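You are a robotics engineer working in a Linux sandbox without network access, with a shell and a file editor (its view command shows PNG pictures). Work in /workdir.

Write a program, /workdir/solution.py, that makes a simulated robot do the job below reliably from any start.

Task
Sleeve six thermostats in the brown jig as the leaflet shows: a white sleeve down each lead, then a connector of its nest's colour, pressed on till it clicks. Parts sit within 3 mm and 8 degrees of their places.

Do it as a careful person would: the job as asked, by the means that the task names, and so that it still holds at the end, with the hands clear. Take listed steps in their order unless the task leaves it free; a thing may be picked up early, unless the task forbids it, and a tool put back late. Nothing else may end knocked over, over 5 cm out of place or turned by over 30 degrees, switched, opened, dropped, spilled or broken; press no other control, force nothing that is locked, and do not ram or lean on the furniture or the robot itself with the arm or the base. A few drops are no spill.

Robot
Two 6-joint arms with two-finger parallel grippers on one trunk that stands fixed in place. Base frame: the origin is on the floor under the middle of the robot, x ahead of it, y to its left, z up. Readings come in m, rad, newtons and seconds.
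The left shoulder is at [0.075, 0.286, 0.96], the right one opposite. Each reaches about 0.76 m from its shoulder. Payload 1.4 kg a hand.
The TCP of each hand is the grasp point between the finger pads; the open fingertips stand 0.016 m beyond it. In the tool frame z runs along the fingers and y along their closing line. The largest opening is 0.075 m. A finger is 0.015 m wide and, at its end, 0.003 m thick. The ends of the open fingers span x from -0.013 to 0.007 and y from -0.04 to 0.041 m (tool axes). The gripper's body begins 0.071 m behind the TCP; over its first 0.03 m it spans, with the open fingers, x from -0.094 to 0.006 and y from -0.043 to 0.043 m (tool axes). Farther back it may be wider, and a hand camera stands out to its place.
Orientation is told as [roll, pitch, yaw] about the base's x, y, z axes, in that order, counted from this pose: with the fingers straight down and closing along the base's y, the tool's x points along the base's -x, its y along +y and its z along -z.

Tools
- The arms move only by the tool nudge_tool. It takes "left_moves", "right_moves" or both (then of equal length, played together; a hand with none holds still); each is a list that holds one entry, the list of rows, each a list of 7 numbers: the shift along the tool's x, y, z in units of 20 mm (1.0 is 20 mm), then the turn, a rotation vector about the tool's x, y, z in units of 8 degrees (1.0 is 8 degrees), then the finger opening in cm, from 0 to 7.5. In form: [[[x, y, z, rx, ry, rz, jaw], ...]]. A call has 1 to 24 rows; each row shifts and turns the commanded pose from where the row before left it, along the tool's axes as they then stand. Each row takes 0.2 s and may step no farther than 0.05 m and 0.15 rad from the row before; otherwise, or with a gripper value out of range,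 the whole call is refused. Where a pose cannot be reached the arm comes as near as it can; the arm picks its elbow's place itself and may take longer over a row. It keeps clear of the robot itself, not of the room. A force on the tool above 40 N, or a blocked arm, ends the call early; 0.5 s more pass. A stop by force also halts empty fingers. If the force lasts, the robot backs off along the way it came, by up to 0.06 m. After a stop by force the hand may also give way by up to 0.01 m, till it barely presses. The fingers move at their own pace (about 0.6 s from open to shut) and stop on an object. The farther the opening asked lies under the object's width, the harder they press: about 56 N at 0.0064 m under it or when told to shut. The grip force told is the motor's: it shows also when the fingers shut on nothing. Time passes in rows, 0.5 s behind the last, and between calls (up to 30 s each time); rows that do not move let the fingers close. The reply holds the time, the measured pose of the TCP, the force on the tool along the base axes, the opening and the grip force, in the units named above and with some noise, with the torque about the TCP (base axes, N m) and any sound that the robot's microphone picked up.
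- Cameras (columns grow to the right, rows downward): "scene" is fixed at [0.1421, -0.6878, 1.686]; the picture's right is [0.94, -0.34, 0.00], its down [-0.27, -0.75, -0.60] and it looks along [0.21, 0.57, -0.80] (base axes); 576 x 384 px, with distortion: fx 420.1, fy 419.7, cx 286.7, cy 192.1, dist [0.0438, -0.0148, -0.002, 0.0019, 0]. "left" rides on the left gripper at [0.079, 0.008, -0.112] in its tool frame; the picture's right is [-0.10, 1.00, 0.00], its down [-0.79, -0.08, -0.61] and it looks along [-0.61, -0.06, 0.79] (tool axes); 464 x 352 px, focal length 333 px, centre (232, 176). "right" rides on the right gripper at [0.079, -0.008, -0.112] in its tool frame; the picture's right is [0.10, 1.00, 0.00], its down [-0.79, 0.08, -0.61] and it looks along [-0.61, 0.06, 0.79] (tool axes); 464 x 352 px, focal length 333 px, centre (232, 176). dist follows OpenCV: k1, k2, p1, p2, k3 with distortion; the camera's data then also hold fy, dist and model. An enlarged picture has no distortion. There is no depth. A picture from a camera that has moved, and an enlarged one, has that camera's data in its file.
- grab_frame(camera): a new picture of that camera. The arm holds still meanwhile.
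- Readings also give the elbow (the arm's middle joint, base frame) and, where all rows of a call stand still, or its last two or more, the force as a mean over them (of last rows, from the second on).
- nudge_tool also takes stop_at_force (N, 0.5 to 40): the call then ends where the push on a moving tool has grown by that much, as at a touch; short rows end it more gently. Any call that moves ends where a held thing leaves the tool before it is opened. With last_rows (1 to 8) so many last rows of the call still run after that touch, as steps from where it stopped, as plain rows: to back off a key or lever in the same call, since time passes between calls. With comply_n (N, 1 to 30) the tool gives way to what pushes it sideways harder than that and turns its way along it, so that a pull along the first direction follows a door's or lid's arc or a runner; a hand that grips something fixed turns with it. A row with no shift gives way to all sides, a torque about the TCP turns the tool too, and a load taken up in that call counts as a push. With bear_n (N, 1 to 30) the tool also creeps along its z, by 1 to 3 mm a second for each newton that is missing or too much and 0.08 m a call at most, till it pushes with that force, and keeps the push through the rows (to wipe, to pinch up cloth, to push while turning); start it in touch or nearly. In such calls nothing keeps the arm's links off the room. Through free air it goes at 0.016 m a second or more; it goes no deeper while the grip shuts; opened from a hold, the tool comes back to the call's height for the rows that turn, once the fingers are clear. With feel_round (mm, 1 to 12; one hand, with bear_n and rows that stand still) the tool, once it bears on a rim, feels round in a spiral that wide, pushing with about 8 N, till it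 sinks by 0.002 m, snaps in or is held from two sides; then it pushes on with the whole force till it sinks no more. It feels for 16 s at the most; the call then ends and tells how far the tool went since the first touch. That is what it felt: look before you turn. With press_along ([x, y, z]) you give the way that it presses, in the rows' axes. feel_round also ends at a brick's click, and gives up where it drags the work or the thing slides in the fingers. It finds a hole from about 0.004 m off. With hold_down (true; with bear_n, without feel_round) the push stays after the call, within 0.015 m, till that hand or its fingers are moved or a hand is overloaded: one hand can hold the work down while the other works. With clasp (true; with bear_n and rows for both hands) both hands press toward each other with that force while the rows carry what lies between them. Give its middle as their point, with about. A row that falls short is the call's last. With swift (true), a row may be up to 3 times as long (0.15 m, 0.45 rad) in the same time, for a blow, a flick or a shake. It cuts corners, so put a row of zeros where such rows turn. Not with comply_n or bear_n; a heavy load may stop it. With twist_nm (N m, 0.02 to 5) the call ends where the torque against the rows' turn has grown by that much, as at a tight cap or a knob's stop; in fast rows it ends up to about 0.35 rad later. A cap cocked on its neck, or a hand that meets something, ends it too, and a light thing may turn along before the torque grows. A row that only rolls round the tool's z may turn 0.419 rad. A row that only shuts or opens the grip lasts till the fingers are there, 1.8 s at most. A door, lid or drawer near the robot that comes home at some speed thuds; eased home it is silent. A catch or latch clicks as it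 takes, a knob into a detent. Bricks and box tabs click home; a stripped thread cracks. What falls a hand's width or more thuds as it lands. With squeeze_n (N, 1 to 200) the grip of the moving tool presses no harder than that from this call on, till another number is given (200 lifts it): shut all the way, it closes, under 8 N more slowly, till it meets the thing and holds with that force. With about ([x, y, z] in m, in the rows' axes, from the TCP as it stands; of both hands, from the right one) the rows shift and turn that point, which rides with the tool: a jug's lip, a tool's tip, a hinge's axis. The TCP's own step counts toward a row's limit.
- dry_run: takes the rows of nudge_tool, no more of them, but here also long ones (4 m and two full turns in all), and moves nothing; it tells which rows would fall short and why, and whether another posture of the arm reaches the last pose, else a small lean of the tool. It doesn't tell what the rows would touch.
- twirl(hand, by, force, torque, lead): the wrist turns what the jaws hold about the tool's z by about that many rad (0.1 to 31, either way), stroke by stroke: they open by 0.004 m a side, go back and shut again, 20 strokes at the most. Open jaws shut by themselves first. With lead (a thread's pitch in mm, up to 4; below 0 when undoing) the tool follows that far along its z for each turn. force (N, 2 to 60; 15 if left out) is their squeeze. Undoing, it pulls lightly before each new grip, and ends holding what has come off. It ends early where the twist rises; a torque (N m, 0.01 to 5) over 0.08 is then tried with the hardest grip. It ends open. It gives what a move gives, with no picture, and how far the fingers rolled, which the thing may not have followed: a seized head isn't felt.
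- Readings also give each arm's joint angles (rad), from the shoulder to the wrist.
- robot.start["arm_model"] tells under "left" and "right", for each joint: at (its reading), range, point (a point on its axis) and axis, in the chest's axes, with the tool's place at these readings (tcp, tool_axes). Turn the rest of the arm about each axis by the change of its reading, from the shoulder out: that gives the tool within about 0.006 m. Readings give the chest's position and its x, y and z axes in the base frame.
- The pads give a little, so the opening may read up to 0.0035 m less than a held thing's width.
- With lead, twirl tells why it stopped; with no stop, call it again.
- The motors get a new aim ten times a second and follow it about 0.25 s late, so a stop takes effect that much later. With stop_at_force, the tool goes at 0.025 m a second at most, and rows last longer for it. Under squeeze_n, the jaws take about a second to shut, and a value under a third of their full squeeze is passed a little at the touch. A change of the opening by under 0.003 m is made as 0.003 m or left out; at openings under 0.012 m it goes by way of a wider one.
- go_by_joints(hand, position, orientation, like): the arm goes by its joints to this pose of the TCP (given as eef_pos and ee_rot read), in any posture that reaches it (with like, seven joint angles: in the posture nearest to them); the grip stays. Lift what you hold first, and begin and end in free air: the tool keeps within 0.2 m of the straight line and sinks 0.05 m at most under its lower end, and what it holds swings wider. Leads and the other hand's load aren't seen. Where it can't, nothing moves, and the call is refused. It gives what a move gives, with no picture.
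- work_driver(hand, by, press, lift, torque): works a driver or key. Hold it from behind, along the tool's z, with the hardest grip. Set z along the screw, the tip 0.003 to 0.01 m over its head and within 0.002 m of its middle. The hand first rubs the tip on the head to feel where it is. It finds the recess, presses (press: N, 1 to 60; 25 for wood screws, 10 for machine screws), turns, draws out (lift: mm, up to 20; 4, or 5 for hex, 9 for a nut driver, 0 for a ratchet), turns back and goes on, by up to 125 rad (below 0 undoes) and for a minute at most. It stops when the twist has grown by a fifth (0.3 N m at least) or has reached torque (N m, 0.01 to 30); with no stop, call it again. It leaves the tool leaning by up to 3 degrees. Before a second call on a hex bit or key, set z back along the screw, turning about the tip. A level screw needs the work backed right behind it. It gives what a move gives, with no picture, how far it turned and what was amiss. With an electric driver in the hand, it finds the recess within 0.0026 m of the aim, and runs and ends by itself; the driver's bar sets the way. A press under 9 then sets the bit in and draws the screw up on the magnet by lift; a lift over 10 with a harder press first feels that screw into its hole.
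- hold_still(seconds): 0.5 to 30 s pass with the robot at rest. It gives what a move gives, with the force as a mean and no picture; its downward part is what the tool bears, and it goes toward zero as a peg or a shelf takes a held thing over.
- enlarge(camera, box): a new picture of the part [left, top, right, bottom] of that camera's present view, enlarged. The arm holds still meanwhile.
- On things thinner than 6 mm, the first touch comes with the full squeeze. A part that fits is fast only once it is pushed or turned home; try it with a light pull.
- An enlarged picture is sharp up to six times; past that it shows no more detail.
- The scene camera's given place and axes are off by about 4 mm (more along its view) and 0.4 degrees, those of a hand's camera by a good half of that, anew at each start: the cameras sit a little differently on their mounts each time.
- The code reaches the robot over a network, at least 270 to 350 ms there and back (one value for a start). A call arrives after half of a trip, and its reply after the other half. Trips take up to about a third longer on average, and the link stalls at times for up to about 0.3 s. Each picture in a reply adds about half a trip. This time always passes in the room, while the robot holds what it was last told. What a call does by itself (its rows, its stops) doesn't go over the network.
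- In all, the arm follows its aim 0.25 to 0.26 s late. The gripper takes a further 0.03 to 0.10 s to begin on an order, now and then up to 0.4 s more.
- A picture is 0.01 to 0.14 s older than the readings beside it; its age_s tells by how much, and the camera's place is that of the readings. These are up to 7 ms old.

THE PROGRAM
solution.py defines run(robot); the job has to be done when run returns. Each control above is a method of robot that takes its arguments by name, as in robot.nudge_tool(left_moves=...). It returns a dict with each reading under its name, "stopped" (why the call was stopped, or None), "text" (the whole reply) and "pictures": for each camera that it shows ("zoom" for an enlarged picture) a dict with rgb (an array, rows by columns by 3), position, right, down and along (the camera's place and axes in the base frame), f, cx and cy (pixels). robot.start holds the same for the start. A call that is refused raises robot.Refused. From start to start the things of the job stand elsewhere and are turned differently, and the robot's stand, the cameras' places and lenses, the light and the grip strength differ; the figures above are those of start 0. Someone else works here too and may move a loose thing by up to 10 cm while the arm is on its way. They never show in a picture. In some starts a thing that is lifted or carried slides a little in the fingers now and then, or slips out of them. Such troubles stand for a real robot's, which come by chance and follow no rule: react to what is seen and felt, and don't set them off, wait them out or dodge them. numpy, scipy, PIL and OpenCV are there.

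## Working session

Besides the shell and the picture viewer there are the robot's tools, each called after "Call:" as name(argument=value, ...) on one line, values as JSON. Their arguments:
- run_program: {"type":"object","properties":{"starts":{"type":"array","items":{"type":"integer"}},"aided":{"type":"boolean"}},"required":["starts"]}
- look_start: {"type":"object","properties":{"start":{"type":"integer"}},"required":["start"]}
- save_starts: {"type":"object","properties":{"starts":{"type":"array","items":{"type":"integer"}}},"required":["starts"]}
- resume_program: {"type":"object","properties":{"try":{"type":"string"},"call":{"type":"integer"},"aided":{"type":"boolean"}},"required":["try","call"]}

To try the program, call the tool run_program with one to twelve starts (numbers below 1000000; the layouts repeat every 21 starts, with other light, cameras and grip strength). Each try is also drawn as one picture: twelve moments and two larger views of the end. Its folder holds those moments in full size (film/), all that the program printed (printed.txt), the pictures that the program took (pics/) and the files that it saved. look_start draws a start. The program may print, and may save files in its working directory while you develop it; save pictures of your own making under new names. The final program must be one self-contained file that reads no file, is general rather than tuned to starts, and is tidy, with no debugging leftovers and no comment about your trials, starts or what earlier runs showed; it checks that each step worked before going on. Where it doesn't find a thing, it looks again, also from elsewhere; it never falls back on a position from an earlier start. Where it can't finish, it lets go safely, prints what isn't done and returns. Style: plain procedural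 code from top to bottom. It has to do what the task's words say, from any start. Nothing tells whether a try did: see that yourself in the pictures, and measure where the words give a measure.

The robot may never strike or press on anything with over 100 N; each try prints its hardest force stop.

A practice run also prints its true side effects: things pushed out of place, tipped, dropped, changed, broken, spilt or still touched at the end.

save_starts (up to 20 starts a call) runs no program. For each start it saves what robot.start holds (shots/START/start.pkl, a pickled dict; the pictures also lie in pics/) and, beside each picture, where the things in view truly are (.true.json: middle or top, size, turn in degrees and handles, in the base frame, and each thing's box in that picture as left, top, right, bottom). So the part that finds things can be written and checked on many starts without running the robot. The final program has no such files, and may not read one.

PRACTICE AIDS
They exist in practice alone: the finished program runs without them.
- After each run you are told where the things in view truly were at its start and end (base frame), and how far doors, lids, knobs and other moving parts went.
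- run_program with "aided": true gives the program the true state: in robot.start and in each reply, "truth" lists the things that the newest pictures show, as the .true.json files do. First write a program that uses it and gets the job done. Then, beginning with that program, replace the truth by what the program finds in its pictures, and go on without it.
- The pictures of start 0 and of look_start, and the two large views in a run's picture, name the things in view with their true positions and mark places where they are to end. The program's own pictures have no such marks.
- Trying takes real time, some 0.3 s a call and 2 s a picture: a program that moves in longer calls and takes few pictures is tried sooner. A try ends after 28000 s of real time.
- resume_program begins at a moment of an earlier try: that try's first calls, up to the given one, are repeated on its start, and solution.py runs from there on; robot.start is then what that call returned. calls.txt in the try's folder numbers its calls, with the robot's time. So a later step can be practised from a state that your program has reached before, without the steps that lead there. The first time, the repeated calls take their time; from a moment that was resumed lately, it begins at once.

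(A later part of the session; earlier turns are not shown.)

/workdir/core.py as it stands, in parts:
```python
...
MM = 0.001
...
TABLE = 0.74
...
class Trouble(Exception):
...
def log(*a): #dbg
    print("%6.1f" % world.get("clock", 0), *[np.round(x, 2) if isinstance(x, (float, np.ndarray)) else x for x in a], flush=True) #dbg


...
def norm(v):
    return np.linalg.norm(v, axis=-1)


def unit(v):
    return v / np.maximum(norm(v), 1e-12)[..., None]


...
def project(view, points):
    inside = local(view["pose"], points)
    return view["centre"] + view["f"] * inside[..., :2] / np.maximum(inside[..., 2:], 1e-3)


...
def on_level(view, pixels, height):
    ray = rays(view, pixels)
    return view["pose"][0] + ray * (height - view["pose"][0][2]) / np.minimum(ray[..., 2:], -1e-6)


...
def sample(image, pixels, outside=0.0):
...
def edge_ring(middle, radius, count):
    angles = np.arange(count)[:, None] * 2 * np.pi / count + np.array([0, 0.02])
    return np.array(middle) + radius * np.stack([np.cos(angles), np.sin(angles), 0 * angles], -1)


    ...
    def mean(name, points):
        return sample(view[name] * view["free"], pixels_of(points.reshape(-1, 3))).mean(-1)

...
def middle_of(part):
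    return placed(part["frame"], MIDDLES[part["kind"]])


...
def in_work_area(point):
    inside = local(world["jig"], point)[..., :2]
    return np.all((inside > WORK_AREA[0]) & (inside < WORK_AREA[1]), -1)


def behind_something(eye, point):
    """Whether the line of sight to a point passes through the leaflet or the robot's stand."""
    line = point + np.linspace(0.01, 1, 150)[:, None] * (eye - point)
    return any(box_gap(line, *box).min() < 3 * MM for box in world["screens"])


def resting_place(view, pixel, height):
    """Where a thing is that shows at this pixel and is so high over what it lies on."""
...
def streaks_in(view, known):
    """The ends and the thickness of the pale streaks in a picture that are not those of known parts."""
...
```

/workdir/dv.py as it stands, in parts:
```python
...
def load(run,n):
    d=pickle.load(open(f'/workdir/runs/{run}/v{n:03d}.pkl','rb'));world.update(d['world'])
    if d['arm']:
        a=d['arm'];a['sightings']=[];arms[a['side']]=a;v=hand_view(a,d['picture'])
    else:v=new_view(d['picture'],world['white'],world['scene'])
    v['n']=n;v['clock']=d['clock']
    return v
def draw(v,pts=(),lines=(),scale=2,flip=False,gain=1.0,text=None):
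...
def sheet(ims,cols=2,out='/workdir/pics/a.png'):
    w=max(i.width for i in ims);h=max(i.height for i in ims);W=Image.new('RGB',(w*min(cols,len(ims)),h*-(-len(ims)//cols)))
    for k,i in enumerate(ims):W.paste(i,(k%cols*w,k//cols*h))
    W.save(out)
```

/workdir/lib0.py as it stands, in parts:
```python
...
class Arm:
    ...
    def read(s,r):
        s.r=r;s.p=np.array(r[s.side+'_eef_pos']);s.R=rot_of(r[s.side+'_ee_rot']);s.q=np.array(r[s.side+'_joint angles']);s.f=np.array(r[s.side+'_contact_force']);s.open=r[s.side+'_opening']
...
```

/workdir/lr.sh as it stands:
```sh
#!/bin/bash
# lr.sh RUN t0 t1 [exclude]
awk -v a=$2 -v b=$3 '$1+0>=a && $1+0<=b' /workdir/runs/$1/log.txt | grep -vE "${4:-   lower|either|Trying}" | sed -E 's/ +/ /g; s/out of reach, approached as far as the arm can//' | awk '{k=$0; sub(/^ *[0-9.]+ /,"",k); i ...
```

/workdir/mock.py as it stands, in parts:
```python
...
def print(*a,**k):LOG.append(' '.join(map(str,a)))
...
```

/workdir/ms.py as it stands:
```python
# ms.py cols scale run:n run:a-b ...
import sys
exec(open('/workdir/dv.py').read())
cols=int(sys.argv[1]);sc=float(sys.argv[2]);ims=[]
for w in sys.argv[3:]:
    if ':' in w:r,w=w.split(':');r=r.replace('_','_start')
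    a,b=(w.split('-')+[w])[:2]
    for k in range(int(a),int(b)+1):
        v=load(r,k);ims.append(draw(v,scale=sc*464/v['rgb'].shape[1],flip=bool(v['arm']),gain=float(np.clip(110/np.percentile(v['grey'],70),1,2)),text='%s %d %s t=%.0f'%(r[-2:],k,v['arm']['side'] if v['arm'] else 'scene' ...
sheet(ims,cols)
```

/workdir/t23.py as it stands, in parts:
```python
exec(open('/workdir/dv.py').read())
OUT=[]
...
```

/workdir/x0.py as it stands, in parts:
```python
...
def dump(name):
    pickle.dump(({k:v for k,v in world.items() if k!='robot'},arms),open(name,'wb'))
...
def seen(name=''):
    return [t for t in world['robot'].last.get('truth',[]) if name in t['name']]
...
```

```bash
cd /workdir && python3 ms.py 4 0.6 035_0:263 264 265 266 267 240 241 242 035_10:330-333; grep -E "streaks|  rod |does not show where" runs/035_start0/log.txt | sed -n 22,40p | cut -c1-190
```

```text
 835.0     rod sleeve [473.96   9.96 762.15 473.53  20.28 773.34] [ 65.14  50.77  26.2   18.52  11.8   11.   114.1 ]
 835.0     rod sleeve [478.11  -6.81 749.55 470.67  31.12 780.49] [66.65 16.49 26.2  18.52 11.8  11.   91.61]
 835.0     rod sleeve [498.25  -8.89 721.32 495.43  -1.88 735.27] [ 78.53  50.13  26.2    9.84  11.8   12.   124.43]
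 835.0     rod sleeve [488.68 -19.53 729.66 505.23   7.93 725.51] [ 80.    33.67  26.2    9.84  11.8   12.   114.37]
 835.0     rod sleeve [489.51  21.22 747.87 490.31  30.12 754.46] [32.83 54.9  26.2  23.47 11.8   5.8  86.16]
 835.0     rod sleeve [488.59  10.47 743.33 491.24  38.88 757.39] [ 4.57 34.19 26.2  23.47 11.8   5.8  43.41]
 835.0     rod sleeve [484.44   3.82 745.49 484.05  16.7  758.1 ] [ 65.32  47.97  26.2   14.1   11.8   10.2  110.99]
 835.0     rod sleeve [485.29  -9.87 738.65 483.59  26.27 761.66] [66.83 23.12 26.2  14.1  11.8  10.2  95.11]
 835.0     rod sleeve [493.24  25.65 745.64 493.61  28.8  749.6 ] [41.18 60.92 26.2  22.19 11.8   1.4  98.34]
 835.0     rod sleeve [492.61   8.21 736.98 494.39  42.87 755.41] [ 3.62 26.71 26.2  22.19 11.8   1.4  36.83]
 835.0     rod sleeve [471.64  50.98 808.17 477.21  78.69 858.37] [ 86.71   8.39  49.11  18.52  12.2   11.   112.87]
 835.0     rod sleeve [473.32  52.53 814.04 475.87  77.15 853.29] [ 92.09  19.6   49.11  18.52  12.2   11.   126.1 ]
 835.0     rod sleeve [513.73  34.31 753.78 517.92  70.24 822.59] [115.54 -11.74  49.11   9.84  12.2   12.   144.96]
 835.0     rod sleeve [509.53  37.04 768.32 521.2   68.62 812.34] [121.51  10.59  49.11   9.84  12.2   12.   146.61]
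 835.0     rod sleeve [493.74  48.25 782.63 498.56  74.98 831.88] [33.73  9.75 49.11 23.47 12.2   5.8  62.33]
 835.0     rod sleeve [493.16  45.35 780.65 498.94  76.33 831.72] [37.27  5.99 49.11 23.47 12.2   5.8  63.23]
 835.0     rod sleeve [485.71  46.91 790.91 490.62  77.32 846.24] [ 86.05   2.68  49.11  14.1   12.2   10.2  106.89]
 835.0     rod sleeve [486.24  48.53 797.53 490.2   75.93 840.98] [ 91.29  14.48  49.11  14.1   12.2   10.2  120.39]
 835.0     rod sleeve [496.59  49.72 781.9  500.25  74.84 830.45] [32.65 11.21 49.11 22.19 12.2   1.4  61.89]
```

View /workdir/pics/a.png

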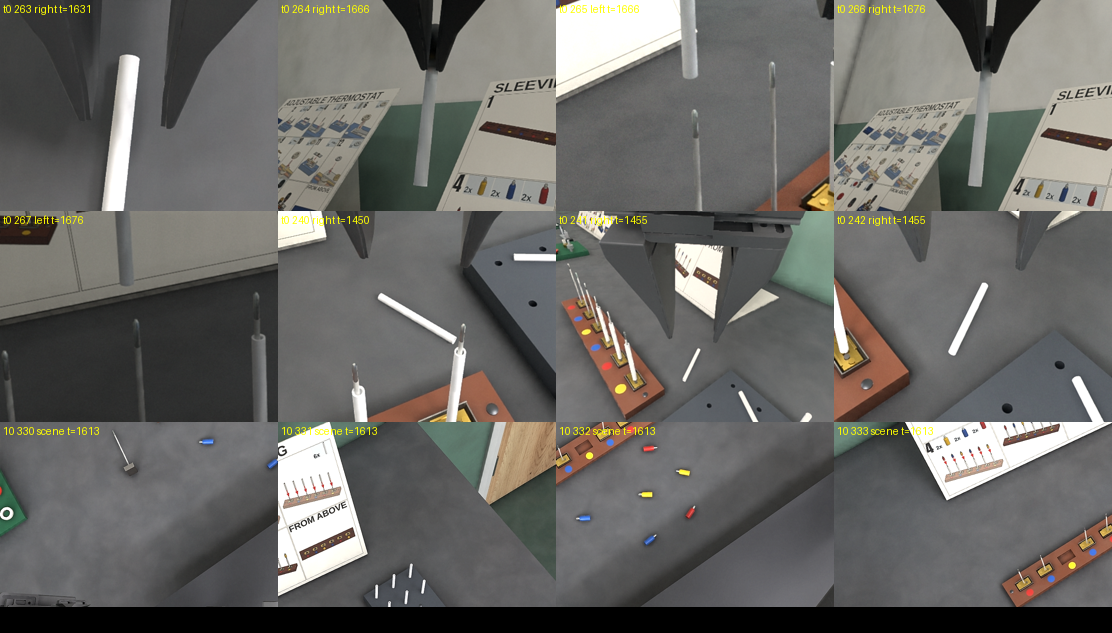

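```bash
cd /workdir && W=170 ./lr.sh 035_start0 566 650 "either|Trying|A step|TEXT"; python3 tr.py 035_start0 "hand met something" 3 4 0.6
```

```text
 568.1 DROPPED ON PURPOSE thermostat [571.76 148.62 876.93]
 568.1 TROUBLE: dropped
 568.1 LOST thermostat [571.76 148.62 876.93]
 577.1 examined thermostat yellow [284.4 164.11 747. ] 101.1 1.0 0.93
 577.1 TAKE thermostat yellow left cost 0.65 pitch 10.0 grip [ 0. 0. 32.] 22.4
 587.4 line up 88 [-0.02 -1.18 0.94] 0.9
 592.6 shut thermostat 1.0
 595.1 held 89 [-0.58 -0.05 0.16] 0.88
 595.1 FIT thermostat 0 0.33 10.34
 613.9 thermostat [90, 91] [-3.73 0.06 6.41] [15.39 -5.69 27.65] 0.66
 620.5 STOPPED left stopped in row 4 (left hand): the force on the tool passed its limit at 50 N (the readings are from after the stop); the commanded pose is now the mea
 620.5 TROUBLE in fit: the left hand met something
 621.7 FIT thermostat 0 1.1 10.34
 630.0 thermostat [92, 93] [-3.78 1.08 4.35] [14.55 -5.42 24.44] 0.65
 637.7 STOPPED left stopped in row 3 (left hand): the force on the tool passed its limit at 43 N (the readings are from after the stop); the commanded pose is now the mea
 637.7 TROUBLE in fit: the left hand met something
 638.9 FIT thermostat 0 2.09 10.34
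 648.4 thermostat [94, 95] [0.43 1.51 0.35] [ 4.98 -1.83 1.84] 0.88
0 start0 620.5 [89, 90, 91]; 1 start0 637.7 [91, 92, 93]; 
```

View /workdir/pics/a.png

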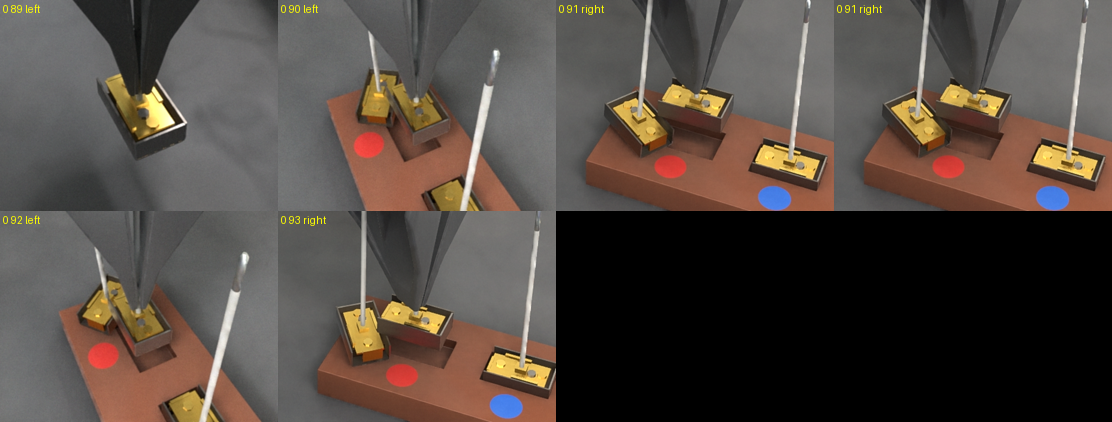

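```bash
cd /workdir && cat > gh.py <<'EOF'
# gh.py RUNPREFIX : pictures in which parts were first seen that later were 'gone' without ever being examined
exec(open('/workdir/dv.py').read())
import glob,sys,os,re
ims=[]
for d in sorted(glob.glob('runs/'+sys.argv[1]+'*')):
    run=d[5:];prev=[];seen=[]
    gone=[(float(l.split()[0]),l.split()[2],np.array(re.findall(r'-?[\d.]+',l[l.index('['):]),float)/1000) for l in open(d+'/log.txt') if ' gone ' in l]
    N=len(glob.glob(d+'/v*.pkl'));W=[]
    for n in range(1,N+1):
        w=pickle.load(open(f'{d}/v{n:03d}.pkl','rb'))['world'];W.append((w.get('clock',0),[(p['kind'],middle_of(p)) for p in w['parts'] if p['kind']!='sleeve']))
    for t,kind,P in gone:
        if kind!='thermostat' or any(norm(P-q)<0.03 for q in seen):continue
        seen.append(P);n=max(i for i,(c,ps) in enumerate(W) if c<=t+0.01)
        has=lambda i:any(norm(m-P)<0.02 for k,m in W[i][1])
        while n>0 and not has(n):n-=1
        while n>0 and has(n):n-=1
        v=load(run,n+1);u=project(v,P)
        im=draw(v,scale=1,pts=[(P+0.018*edge_ring((0,0,0),1,14)[:,0],'red')],text=' ').crop((u[0]-60,u[1]-50,u[0]+60,u[1]+50)).resize((180,150))
        ImageDraw.Draw(im).text((2,2),'%s v%d %d,%d'%(run[9:],n+1,*(P[:2]*1000)),fill='yellow');ims.append(im)
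sheet(ims[:int(sys.argv[2])],6)
EOF
python3 gh.py 035 24
```

```text
(no output)
```

View /workdir/pics/a.png

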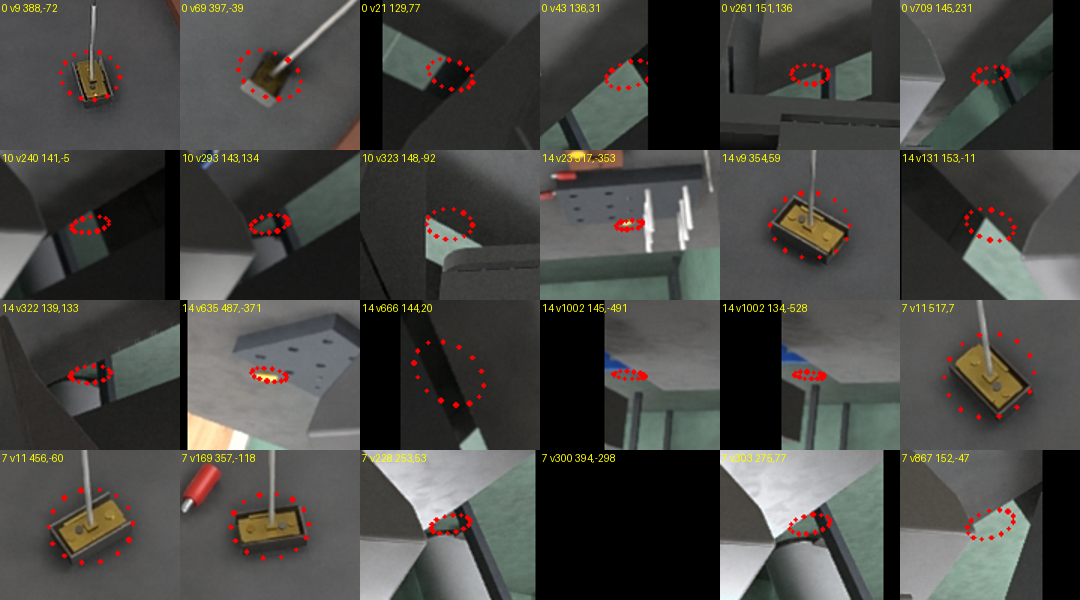

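```bash
cd /workdir && cat > gh2.py <<'EOF'
# pictures in which parts were declared gone
exec(open('/workdir/dv.py').read())
import glob,sys,os,re
ims=[]
for d in sorted(glob.glob('runs/'+sys.argv[1]+'*')):
    run=d[5:];seen=[]
    gone=[(float(l.split()[0]),l.split()[2],np.array(re.findall(r'-?[\d.]+',l[l.index('['):]),float)/1000) for l in open(d+'/log.txt') if ' gone ' in l]
    N=len(glob.glob(d+'/v*.pkl'));W=[]
    for n in range(1,N+1):
        w=pickle.load(open(f'{d}/v{n:03d}.pkl','rb'))['world'];W.append((w.get('clock',0),[middle_of(p) for p in w['parts']]))
    for t,kind,P in gone:
        if P[0]<0.18 or any(norm(P-q)<0.02 for q in seen):continue
        seen.append(P);c=[i for i,(c,ps) in enumerate(W) if abs(c-t)<0.06 and any(norm(m-P)<0.001 for m in ps)]
        if not c:continue
        v=load(run,c[-1]+1);u=project(v,P)
        im=draw(v,scale=1,pts=[(P+0.022*edge_ring((0,0,0),1,14)[:,0],'red')],text=' ').crop((u[0]-48,u[1]-40,u[0]+48,u[1]+40)).resize((150,125)).rotate(180*(v['arm'] is not None))
        ImageDraw.Draw(im).text((2,2),'%s v%d %s %d,%d'%(run[9:],c[-1]+1,kind[0],*(P[:2]*1000)),fill='yellow');ims.append(im)
sheet(ims[:int(sys.argv[2])],7)
EOF
python3 gh2.py 035 42
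```

```text
(no output)
```

View /workdir/pics/a.png

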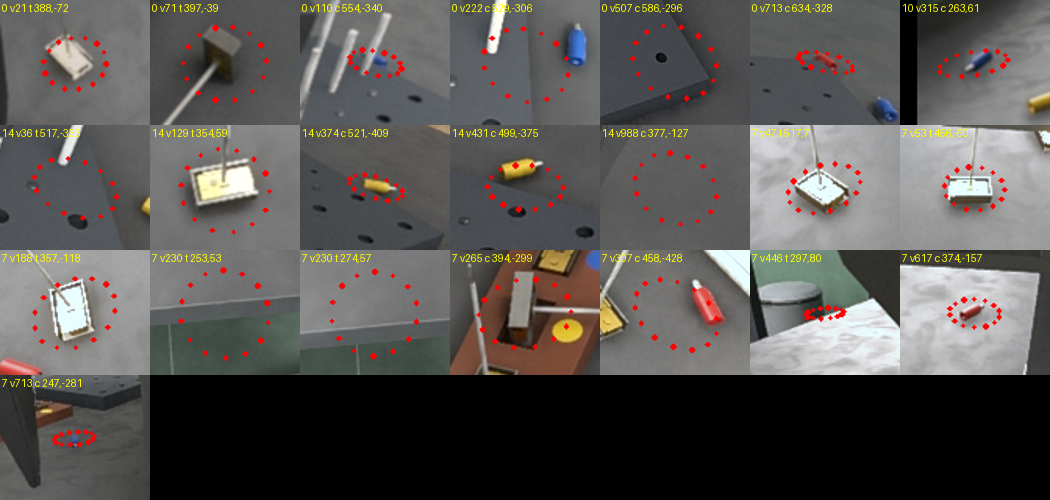

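```bash
cd /workdir && X="   lower|either|Trying|examined [tc]|held|verify|thermostat \[|  rod|over|lead [0-9]|foot|true up|mount|cases|holder|A step| end |TEXT|gone"; W=120 N=75 ./lr.sh 035_start10 440 1500 "$X|streaks|VERIF|line up|seated|shut thermostat 1"
```

```text
 456.8 TROUBLE in fit: the thermostat did not go into its nest
 461.3 FIT thermostat 1 0.0 17.44
 517.9 TAKE thermostat yellow left cost 0.08 pitch 25.0 grip [ 0. 0. 32.] 22.4
 544.8 TROUBLE: dropped
 549.4 SEARCH thermostat
 567.6 STRAY [392.1 82.92 745. 359.36 73.3 745. ] None
 578.8 STRAY [664.83 144.44 745. 635.74 160.38 745. ] ('sleeve', array([632., 112., 742., 660., 172., 742.]))
 591.6 STRAY [503.6 397.89 745. 499.24 429.53 745. ] ('sleeve', array([516., 386., 715., 498., 430., 762.]))
 601.8 STRAY [614.04 87.72 745. 584.44 97.44 745. ] ('sleeve', array([574., 104., 755., 633., 87., 730.]))
 606.2 TAKE thermostat yellow left cost 0.27 pitch 32.5 grip [ 0. 0. 32.] 22.4
 623.2 FIT thermostat 3 0.0 32.29
 682.1 TAKE thermostat yellow left cost 0.69 pitch 40.0 grip [ 0. 0. 32.] 22.4
 696.7 shut thermostat 0.9
 732.7 TAKE thermostat yellow left cost 0.08 pitch 25.0 grip [ 0. 0. 32.] 22.4
 750.2 FIT thermostat 0 0.0 24.75
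 805.5 TROUBLE in fit: the thermostat did not go into its nest
 809.8 FIT thermostat 0 1.0 24.75
 856.2 TAKE thermostat yellow left cost 0.61 pitch 25.0 grip [ 0. 0. 45.] 22.4
 871.7 shut thermostat 0.6
 881.5 TROUBLE: dropped
 886.0 SEARCH thermostat
 915.8 STRAY [485.62 278.68 745. 408.39 287.12 745. ] ('thermostat', array([406., 288., 759., 489., 280., 746.]))
 933.0 TAKE thermostat yellow left cost 0.27 pitch 32.5 grip [ 0. 0. 32.] 22.4
 948.1 shut thermostat 0.8
 950.5 FIT thermostat 5 0.0 32.68
1029.1 TAKE thermostat yellow right cost 0.08 pitch 25.0 grip [ 0. 0. 32.] 22.4
1045.0 shut thermostat 0.6
1047.4 FIT thermostat 4 0.0 24.98
1103.7 SEARCH thermostat
1152.2 STRAY [ 688.44 -176.74 745. 702.73 -71.47 745. ] None
1164.3 STRAY [510.34 172.31 759. 478.48 148.67 759. ] ('sleeve', array([490., 137., 734., 484., 182., 782.]))
1175.8 STRAY [507.48 -88.71 759. 473.72 -87.11 759. ] ('sleeve', array([ 487., -49., 728., 496., -103., 763.]))
1192.3 STRAY [481.25 100.35 759. 480.1 133.18 759. ] ('sleeve', array([483., 148., 763., 486., 82., 754.]))
1202.1 STRAY [488.6 3.34 759. 495.72 33.47 759. ] ('sleeve', array([481., 41., 770., 490., -13., 734.]))
1219.6 STRAY [486.05 183.43 759. 470.54 107.86 759. ] ('sleeve', array([483., 195., 748., 484., 132., 770.]))
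1229.9 STRAY [486.59 131.78 759. 467.05 30.01 759. ] None
1246.5 STRAY [478.67 36.07 759. 491.36 -42.93 759. ] ('sleeve', array([489., 4., 756., 489., -62., 756.]))
1264.9 STRAY [594.56 -64.07 745. 617.08 -25.75 745. ] None
1352.1 STRAY [ 529.47 -214.63 765. 674.97 -214.91 745. ] None
1358.0 TROUBLE: a thermostat is no longer where it was
1358.0 SEARCH thermostat
1391.6 STRAY [ 499.37 -211.96 765. 461.83 -285.34 745. ] None
1397.0 STRAY [ 688.46 -176.74 745. 702.65 -71.45 745. ] None
1404.2 STRAY [508.65 113.53 759. 476. 106.58 759. ] None
1415.1 STRAY [506.96 -88.79 759. 473.72 -87.26 759. ] None
1432.0 STRAY [494.94 3.48 759. 486.13 33.49 759. ] ('sleeve', array([486., -13., 772., 490., 48., 747.]))
1443.4 STRAY [477.56 147.88 759. 477.48 178.16 759. ] ('thermostat', array([496., 233., 763., 495., 149., 763.]))
1453.9 TROUBLE: a thermostat does not show where it should
1464.2 SEARCH thermostat
1485.7 STRAY [ 688.39 -177. 745. 702.75 -71.2 745. ] None
1495.6 STRAY [507.21 -88.65 759. 473.46 -87.24 759. ] ('sleeve', array([484., -76., 755., 484., -76., 821.]))
```

```bash
cd /workdir && cat > t24.py <<'EOF'
exec(open('/workdir/dv.py').read())
import glob,re
def feats(v,px,w):
    mm=MM*v['f']/norm(on_level(v,np.array(v['rgb'].shape[1::-1])/2,TABLE)-v['pose'][0])
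    al=unit(px[1]-px[0]);ac=np.array([-al[1],al[0]]);line=np.linspace(*px,40)[2:-2]
    L=np.log(v['rgb']+15)
    mid=np.max([sample(L,line+t*mm*ac) for t in (-0.5,0,0.5)],0)
    sides=[sample(L,line+s*((w/MM/2+1.2)*mm+1)*ac) for s in (-1,1)]
    con=np.minimum(*[mid.min(1)-s.min(1) for s in sides])
    bench=np.log(np.median(v['grey'][v['free']>0.5])+15)
    return np.array([w/MM,norm(px[1]-px[0])/mm,np.percentile(con,25),np.median(con),np.median(mid.max(1)-mid.min(1)),np.median(mid.min(1))-bench])
R=[]
for run in ('034_start0','034_start7','034_start10','034_start5','035_start0','035_start10','035_start14','035_start7'):
    ns=[]
    for l in open(f'runs/{run}/log.txt'):
        if '  views' in l:ns.append(int(l.split()[-1]))
        if '  streaks' in l:ns.append(int(l.split()[2]))
    ns=ns[:50]
    if run[2]=='5':ns+=[n for n in range(15,400) if pickle.load(open(f'runs/{run}/v{n:03d}.pkl','rb'))['arm'] is None][:30]
    for n in ns:
        v=load(run,n)
        if v['arm']:v['pose']=pickle.load(open(f'runs/{run}/v{n:03d}.pkl','rb'))['pose']
        for px,w in streaks_in(v,[]):
            P=resting_place(v,px.mean(0),5*MM)
            if behind_something(v['pose'][0],P) or not in_work_area(P):continue
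            f=feats(v,px,w)
            if f[1]<30:continue
            c=px.mean(0);r=max(norm(px[1]-px[0])*0.7,20)
            im=draw(v,scale=1,pts=[(px,'red')],text=' ').crop((c[0]-r,c[1]-r,c[0]+r,c[1]+r)).resize((80,80))
            R.append((run,n,v['arm'] is None,f,im))
pickle.dump(R,open('t24.pkl','wb'));print(len(R))
EOF
python3 t24.py; cat > t25.py <<'EOF'
exec(open('/workdir/dv.py').read())
R=pickle.load(open('t24.pkl','rb'))
R=[r for r in R if r[3][0]<8.5]
R.sort(key=lambda r:r[3][3]);print(len(R),np.histogram([r[3][3] for r in R],np.arange(-0.1,1.3,0.1))[0])
S=[r for r in R if r[3][3]<0.62];S=S[::max(1,len(S)//112)][:126];ims=[]
for r in S:
    im=r[4].copy();d=ImageDraw.Draw(im);d.text((1,0),'%.2f %.2f'%(r[3][3],r[3][2]),fill='yellow');d.text((1,69),'%.1f %.2f %s'%(r[3][0],r[3][4],'S'*r[2]),fill='cyan');ims.append(im)
sheet(ims,14)
EOF
python3 t25.py
```

```text
1579
1193 [ 77  82  61  31  29  66  89 111 140 113 156 142  60]
```

View /workdir/pics/a.png

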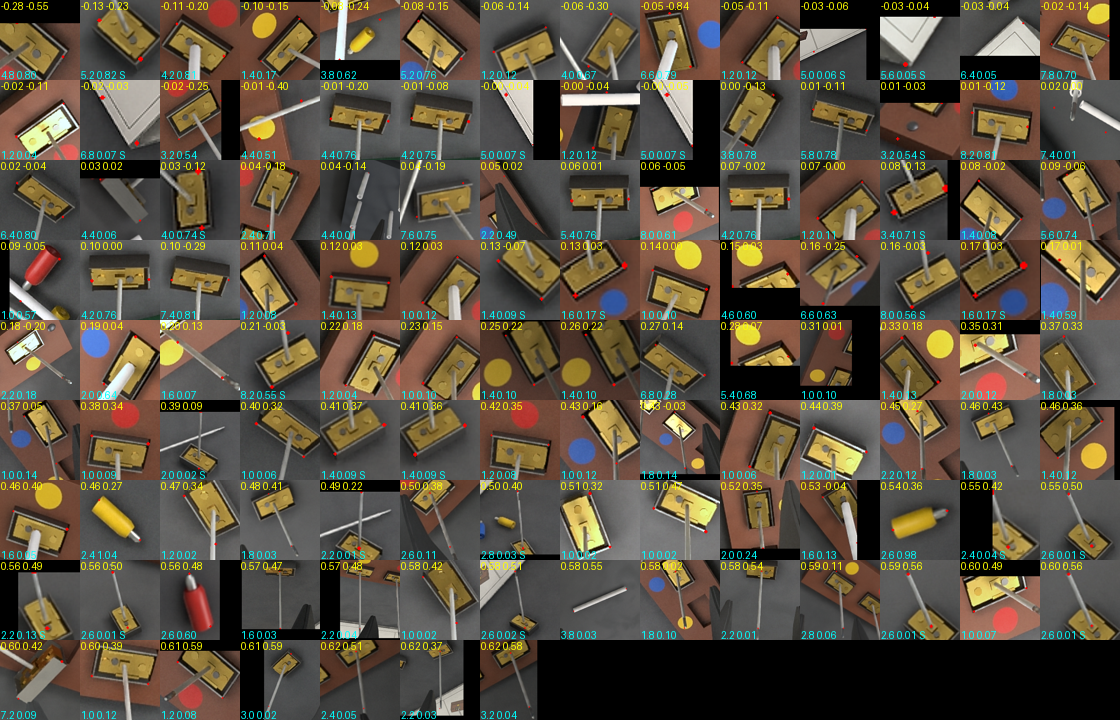

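```bash
cd /workdir && ls && wc -l src/* && cat build.py && cat ed.py
```

```text
a1.py
a2.py
a3.py
a4.py
a5.py
a6.py
b1.py
b2.py
base.py
build.py
c1.py
c2.py
c3.py
c4.py
c5.py
c6.py
c7.py
c8.py
cam.py
core.py
dv.py
e1.py
e2.py
e3.py
e4.py
e5.py
e6.py
e7.py
e8.py
ed.py
feat.npy
gh.py
gh2.py
kin.py
layouts.pkl
lg.sh
lib0.py
lr.sh
mk.sh
mk_layouts.py
mock.py
mock_extra.py
mocklog
mont.py
ms.py
p1.py
p2.py
p3.py
pics
runs
sh.py
shots
solution.py
src
src_bak1
src_bak2
src_bak3
start0
t1.py
t10.py
t11.py
t12.py
t13.py
t2.py
t20.py
t21.py
t22.pkl
t22.py
t23.py
t24.pkl
t24.py
t25.py
t3.py
t4.py
t5.py
t6.py
t7.py
t8.py
t9.py
tr.py
tt.sh
x0.py
x1.py
x5.py
x6.py
    38 src/00_head.py
    57 src/10_geom.py
    70 src/20_kin.py
   121 src/25_room.py
   236 src/30_move.py
   178 src/40_see.py
   169 src/50_bench.py
   221 src/60_parts.py
   296 src/62_survey.py
   191 src/63_strays.py
   389 src/65_plan.py
   198 src/70_handle.py
   336 src/75_fit.py
    96 src/80_start.py
   228 src/90_job.py
  2824 total
import sys,glob,re
final='final' in sys.argv
extra=[a for a in sys.argv[1:] if a.endswith('.py')]
files=sorted(glob.glob('/workdir/src/*.py'))
txt=''.join(open(f).read() for f in files)
if final: txt=''.join(l for l in txt.splitlines(True) if not l.rstrip().endswith('#dbg'))
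open('/workdir/core.py','w').write(txt)
for e in extra: txt+='\n\n'+open(e).read()
if 'core' not in sys.argv: open('/workdir/solution.py','w').write(txt)
compile(txt,'solution.py','exec')
def sub(f,a,b,n=1):
    f='/workdir/src/'+f;t=open(f).read();assert t.count(a)>=1,(f,a)
    assert n==0 or t.count(a)==1,('ambiguous',f,a)
    open(f,'w').write(t.replace(a,b))
def cut(f,name,new):
    import re
    f='/workdir/src/'+f;t=open(f).read();m=re.search(r'^def '+name+r'\(.*?(?=^\n\n\S|\Z)',t,re.S|re.M);assert m,name
    open(f,'w').write(t[:m.start()]+new.strip('\n')+'\n'+t[m.end():] if new else t[:m.start()]+t[m.end()+2:])
```

```bash
cd /workdir && cat src/00_head.py src/10_geom.py src/20_kin.py src/25_room.py
```

```text
"""Sleeve six thermostats in the brown jig.

The thermostats go into the nests, then a sleeve down each lead, then a connector of the
nest's colour onto each lead. Lengths are in metres. Places are told in a frame that is
tied to the jig as the scene camera sees it; the arms' readings are corrected to that frame.
"""
import pickle, time, traceback #dbg
import cv2
import numpy as np
from scipy import ndimage
from scipy.spatial.transform import Rotation

MM = 0.001
DEG = np.pi / 180
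UP = np.array([0.0, 0.0, 1.0])
TOOL_DOWN = np.diag([-1.0, 1.0, -1.0])
SIDES = ("right", "left")
COLOURS = ("red", "yellow", "blue")
KINDS = ("thermostat", "sleeve", "connector")

TABLE = 0.74
JIG_TOP = TABLE + 14 * MM
NEST_FLOOR = TABLE + 9 * MM
HOLDER_TOP = TABLE + 20 * MM
HOLE_DEPTH = 16 * MM
NEST_Y = (2.5 - np.arange(6)) * 48 * MM
HOLDER_SLEEVES = np.array([(x, y, 0) for x in (22, 66) for y in (42, 0, -42)]) * MM
HOLDER_HOLES = np.array([(x, y, 0) for x in (-24, -66) for y in (42, 0, -42)]) * MM

# What is known of the room and of the two arms; filled in by run.
world = {}
arms = {}


class Trouble(Exception):
    """A step did not work out and may be tried anew."""
def log(*a): #dbg
    print("%6.1f" % world.get("clock", 0), *[np.round(x, 2) if isinstance(x, (float, np.ndarray)) else x for x in a], flush=True) #dbg


# ---------------------------------------------------------------- geometry

def norm(v):
    return np.linalg.norm(v, axis=-1)


def unit(v):
    return v / np.maximum(norm(v), 1e-12)[..., None]


def dot(a, b):
    return np.sum(a * b, axis=-1)


def flat(v):
    return v * np.array([1.0, 1.0, 0.0])


def turn(vector):
    return Rotation.from_rotvec(vector).as_matrix()


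def turn_of(matrix):
    return Rotation.from_matrix(matrix).as_rotvec()


def yawed(angle):
    return turn(np.multiply.outer(angle, UP))


def heading(v):
    return np.arctan2(v[..., 1], v[..., 0])


def wrap(angle):
    return (angle + np.pi) % (2 * np.pi) - np.pi


def tool_axes(yaw, pitch):
    """Tool axes with the fingers leaning by pitch from straight down toward the heading yaw."""
    return yawed(yaw) @ turn(np.multiply.outer(pitch, [0.0, -1.0, 0.0])) @ TOOL_DOWN


def placed(frame, points):
    """Points of a frame (origin, axes) in the coordinates that the frame is told in."""
    return frame[0] + np.asarray(points) @ frame[1].T


def local(frame, points):
    return (np.asarray(points) - frame[0]) @ frame[1]


def jacobian(function, x, step=1e-5):
    value = function(x)
    return value, np.stack([(function(x + e) - value) / step for e in np.eye(len(x)) * step], -1)


# ---------------------------------------------------------------- kinematics

def new_arm(side, start):
    model = start["arm_model"][side]
    moving = [0, 1, 3, 4, 5, 6]
    chest = np.array(start["chest position"])
    points = np.array(model["point"])[moving] + chest
    axes = unit(np.array(model["axis"])[moving])
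    tcp = np.array(model["tcp"]) + chest
    frame = Rotation.from_matrix(np.array(model["tool_axes"]).T).as_matrix()
    wrist = points[4] + axes[4] * dot(points[5] - points[4], axes[4])
    arm = dict(side=side, base=flat(points[0]) + UP * points[1][2], wrist=frame.T @ (wrist - tcp),
               links=(norm(flat(points[1] - points[0])), norm(points[2] - points[1]),
                      norm(points[3] - points[2]), norm(wrist - points[3])),
               jaw=0.075, load=None, errors=np.zeros(len(ERROR_SPREAD)), sightings=[], slack=0.0, parked=0, parking=False,
               shift=np.zeros(3), white=np.ones(3))
    across = np.cross(UP, unit(flat(wrist - arm["base"])))
    senses = np.sign(dot(axes, np.array([UP, across, across, across, np.cross(wrist - points[3], across), frame[:, 2]])))
    limits = (np.array(model["range"])[moving] - np.array(model["at"])[moving][:, None]) * senses[:, None]
    arm["limits"] = np.sort(limits + posture(arm, tcp, frame)[0][:, None], axis=1)
    # With the hand turned square to the arm, two joints line up and the wrist swings wildly.
    arm["limits"][4] = arm["limits"][4].clip(-80 * DEG, 80 * DEG)
    camera = start["pictures"][side]
    lens = frame.T @ np.stack([camera["right"], camera["down"], camera["along"]], 1)
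    arm["mount"] = (local((tcp, frame), camera["position"]), Rotation.from_matrix(lens).as_matrix())
    return arm


def posture(arm, p, axes):
    """Joint angles for tool poses, how far each is beyond the arm's length, and where the joints lie."""
    reach, upper, fore, link = arm["links"]
    wrist = p + axes @ arm["wrist"]
    out = unit(flat(wrist - arm["base"]))
    across = np.cross(UP, out)
    z = axes[..., 2]
    ahead = unit(z - dot(z, across)[..., None] * across)
    knuckle = wrist - link * ahead
    shoulder = arm["base"] + reach * out
    u, v = dot(knuckle - shoulder, out), (knuckle - shoulder)[..., 2]
    bend = np.arccos(np.clip((u * u + v * v - upper ** 2 - fore ** 2) / (2 * upper * fore), -1, 1))
    lift = np.arctan2(u, v) - np.arctan2(fore * np.sin(bend), upper + fore * np.cos(bend))
    pitch = np.arctan2(dot(ahead, out), ahead[..., 2]) % (2 * np.pi) - lift - bend
    pivot = np.cross(ahead, across)
    roll = np.arctan2(dot(np.cross(axes[..., 0], pivot), z), -dot(pivot, axes[..., 0]))
    angles = np.stack([heading(out), lift, bend, pitch, np.arcsin(np.clip(dot(z, across), -1, 1)), roll], -1)
    elbow = shoulder + upper * (np.sin(lift)[..., None] * out + np.cos(lift)[..., None] * UP)
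    joints = dict(shoulder=shoulder, elbow=elbow, knuckle=knuckle, wrist=wrist, across=across, pivot=pivot)
    return angles, np.hypot(u, v) - upper - fore, joints


def pose_at(arm, angles):
    reach, upper, fore, link = arm["links"]
    swing, lift, bend, pitch, side, roll = angles
    out = np.array([np.cos(swing), np.sin(swing), 0.0])
    across = np.cross(UP, out)
    along = [np.sin(a) * out + np.cos(a) * UP for a in np.cumsum([lift, bend, pitch])]
    z = np.cos(side) * along[2] + np.sin(side) * across
    x = turn(z * roll) @ np.cross(across, along[2])
    axes = np.stack([x, np.cross(z, x), z], 1)
    wrist = arm["base"] + reach * out + upper * along[0] + fore * along[1] + link * along[2]
    return wrist - axes @ arm["wrist"], axes


def joint_room(arm, p, axes):
    """Angle that is left to the nearest joint stop; below zero out of reach."""
    angles, beyond, _ = posture(arm, p, axes)
    room = np.minimum(angles - arm["limits"][:, 0], arm["limits"][:, 1] - angles).min(-1)
    return np.minimum(room, -beyond * 12)


# ---------------------------------------------------------------- keeping clear

# The robot itself keeps the links of one arm this much farther from the other arm than their size asks.
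LINK_MARGIN = 0.03
PARKING_SWINGS = (0.9, 1.6)


def parked_pose(arm, swing):
    return pose_at(arm, [np.sign(arm["base"][1]) * swing, -0.5, 1.9, 1.2, 0, 0])


def finger_balls(opening):
    """Balls (x, y, z, radius) that fill the two fingers, in the tool's frame; ever more amply toward their roots."""
    balls = []
    for z, ample in ((14.5, 1), (11, 1), (6, 1.05), (0, 1.15), (-7, 1.3), (-15, 1.4), (-24, 1.45), (-34, 1.45), (-46, 1.45), (-60, 1.4)):
        thick = 2.7 + 0.23 * (16 - z)
        back = -6 - 1.1 * (16 - z) + 0.7 * thick
        for x in np.linspace(7 - thick / 2, back, int((7 - back) / max(thick, 4.5)) + 2):
            balls += [(x, s * (opening / MM + thick) / 2, z, ample * thick / 2) for s in (-1, 1)]
    return np.array(balls) * MM


def hand_balls(arm):
    balls = [(x, y, -86, 19) for x in (-8, -32, -56, -80) for y in (-32, -11, 11, 32)]
    balls += [(-44, 0, z, 34) for z in (-115, -145, -175)]
    beside = arm["mount"][0][1] / MM
    balls += [(x, beside, -124, 9) for x in (0, 11, 22, 33, 44, 55, 66)] + [(85, beside, -121, 21)]
    return np.array(balls) * MM


def arm_balls(arm, p, axes):
    """Middles and radii of the balls that fill the hand and the links, for several poses."""
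    hand = hand_balls(arm)
    joints = posture(arm, p, axes)[2]
    links = [joints["wrist"] + 0.05 * joints["pivot"], joints["wrist"]]
    links += [joints["knuckle"] + t * (joints["elbow"] - joints["knuckle"]) for t in (0, 0.25, 0.5, 0.75, 1)]
    links += [(joints["elbow"] + joints["shoulder"]) / 2]
    middles = np.concatenate([p[:, None] + hand[:, :3] @ axes.transpose(0, 2, 1), np.stack(links, 1)], 1)
    return middles, np.r_[hand[:, 3], np.array([50, 38, 48, 42, 42, 42, 55, 45]) * MM]


def box_gap(points, frame, low, high):
    inside = local(frame, points)
    out = np.maximum(np.array(low) - inside, inside - np.array(high))
    return norm(np.maximum(out, 0)) + np.minimum(out.max(-1), 0)


def rod_gap(points, a, b, radius):
    t = np.clip((points - a) @ (b - a) / max(dot(b - a, b - a), 1e-12), 0, 1)
    return norm(points - a - t[..., None] * (b - a)) - radius


def room_gap(points, spare=()):
    """Distance from points to the bench and to what stands on it, but for the parts to be spared."""
    gap = points[..., 2] - TABLE
    for box in world["boxes"]:
        gap = np.minimum(gap, box_gap(points, *box))
    low = points[..., 2] < TABLE + 0.2
    some, least = points[low], gap[low]
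    for part in world["parts"]:
        if not part.get("held") and not any(part is other for other in spare):
            if len(some) and norm(flat(some - part["frame"][0])).min() < 0.15:
                for rod in rods_of(part):
                    least = np.minimum(least, rod_gap(some, *rod))
    gap[low] = least
    return gap


def clearance(arm, p, axes, opening, spare=(), alone=False):
    """Free room round the fingers with their load, and round the rest of the arm, for several poses.

    With alone, the other arm is taken to be parked.
    """
    p, axes = np.reshape(p, (-1, 3)), np.reshape(axes, (-1, 3, 3))
    fingers = finger_balls(opening)
    if arm["load"] is not None:
        fingers = np.vstack([fingers, arm["load"]])
    tips = p[:, None] + fingers[:, :3] @ axes.transpose(0, 2, 1)
    middles, radii = arm_balls(arm, p, axes)
    near = (room_gap(tips, spare) - fingers[:, 3]).min(1)
    far = (room_gap(middles, spare) - radii).min(1)
    own = rod_gap(middles[:, :-3], arm["base"] - 0.07 * UP, arm["base"], 0.05) - radii[:-3]
    shoulder, elbow = (posture(arm, p, axes)[2][name][:, None] for name in ("shoulder", "elbow"))
    for t in (0.3, 0.55, 0.8):
        hand = norm(middles[:, :-8] - shoulder - t * (elbow - shoulder)) - radii[:-8] - 0.04
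        far = np.minimum(far, hand.min(1))
    far = np.minimum(far, own.min(1))
    other = other_arm(arm)
    if not alone:
        return near, np.minimum(far, arms_gap(arm, p, axes, opening, other, tool_pose(other)) - 0.01)
    close = norm(flat(p - other["base"])) < 0.45
    if close.any():
        gap = arms_gap(arm, p[close], axes[close], opening, other, parked_pose(other, PARKING_SWINGS[-1]))
        far[close] = np.minimum(far[close], gap - 0.02)
    return near, far


def arms_gap(arm, p, axes, opening, other, other_pose):
    def balls(which, at, turned, jaw):
        middles, radii = arm_balls(which, at, turned)
        fingers = np.array([(x, s * (jaw / MM / 2 + 6), z, r) for s in (-1, 1)
                            for x, z, r in ((0, 4, 14), (-14, -22, 24), (-12, -52, 22), (-46, -46, 24), (-80, -62, 20))]) * MM
        tips = at[:, None] + fingers[:, :3] @ turned.transpose(0, 2, 1)
        radii[-6:] += LINK_MARGIN
        return np.concatenate([middles, tips], 1), np.r_[radii, fingers[:, 3]]

    mine, my_radii = balls(arm, np.reshape(p, (-1, 3)), np.reshape(axes, (-1, 3, 3)), opening)
    theirs, their_radii = balls(other, other_pose[0][None], other_pose[1][None], other["jaw"])
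    return (norm(mine[:, :, None] - theirs[0]) - my_radii[:, None] - their_radii).min((1, 2))


def lowest_point(arm, p, axes):
    p, axes = np.reshape(p, (-1, 3)), np.reshape(axes, (-1, 3, 3))
    balls = np.vstack([finger_balls(arm["jaw"]), hand_balls(arm)] + [arm["load"]] * (arm["load"] is not None))
    return (p[:, None, 2] + axes[:, 2] @ balls[:, :3].T - balls[:, 3]).min(1)


def other_arm(arm):
    return arms["left" if arm["side"] == "right" else "right"]
```

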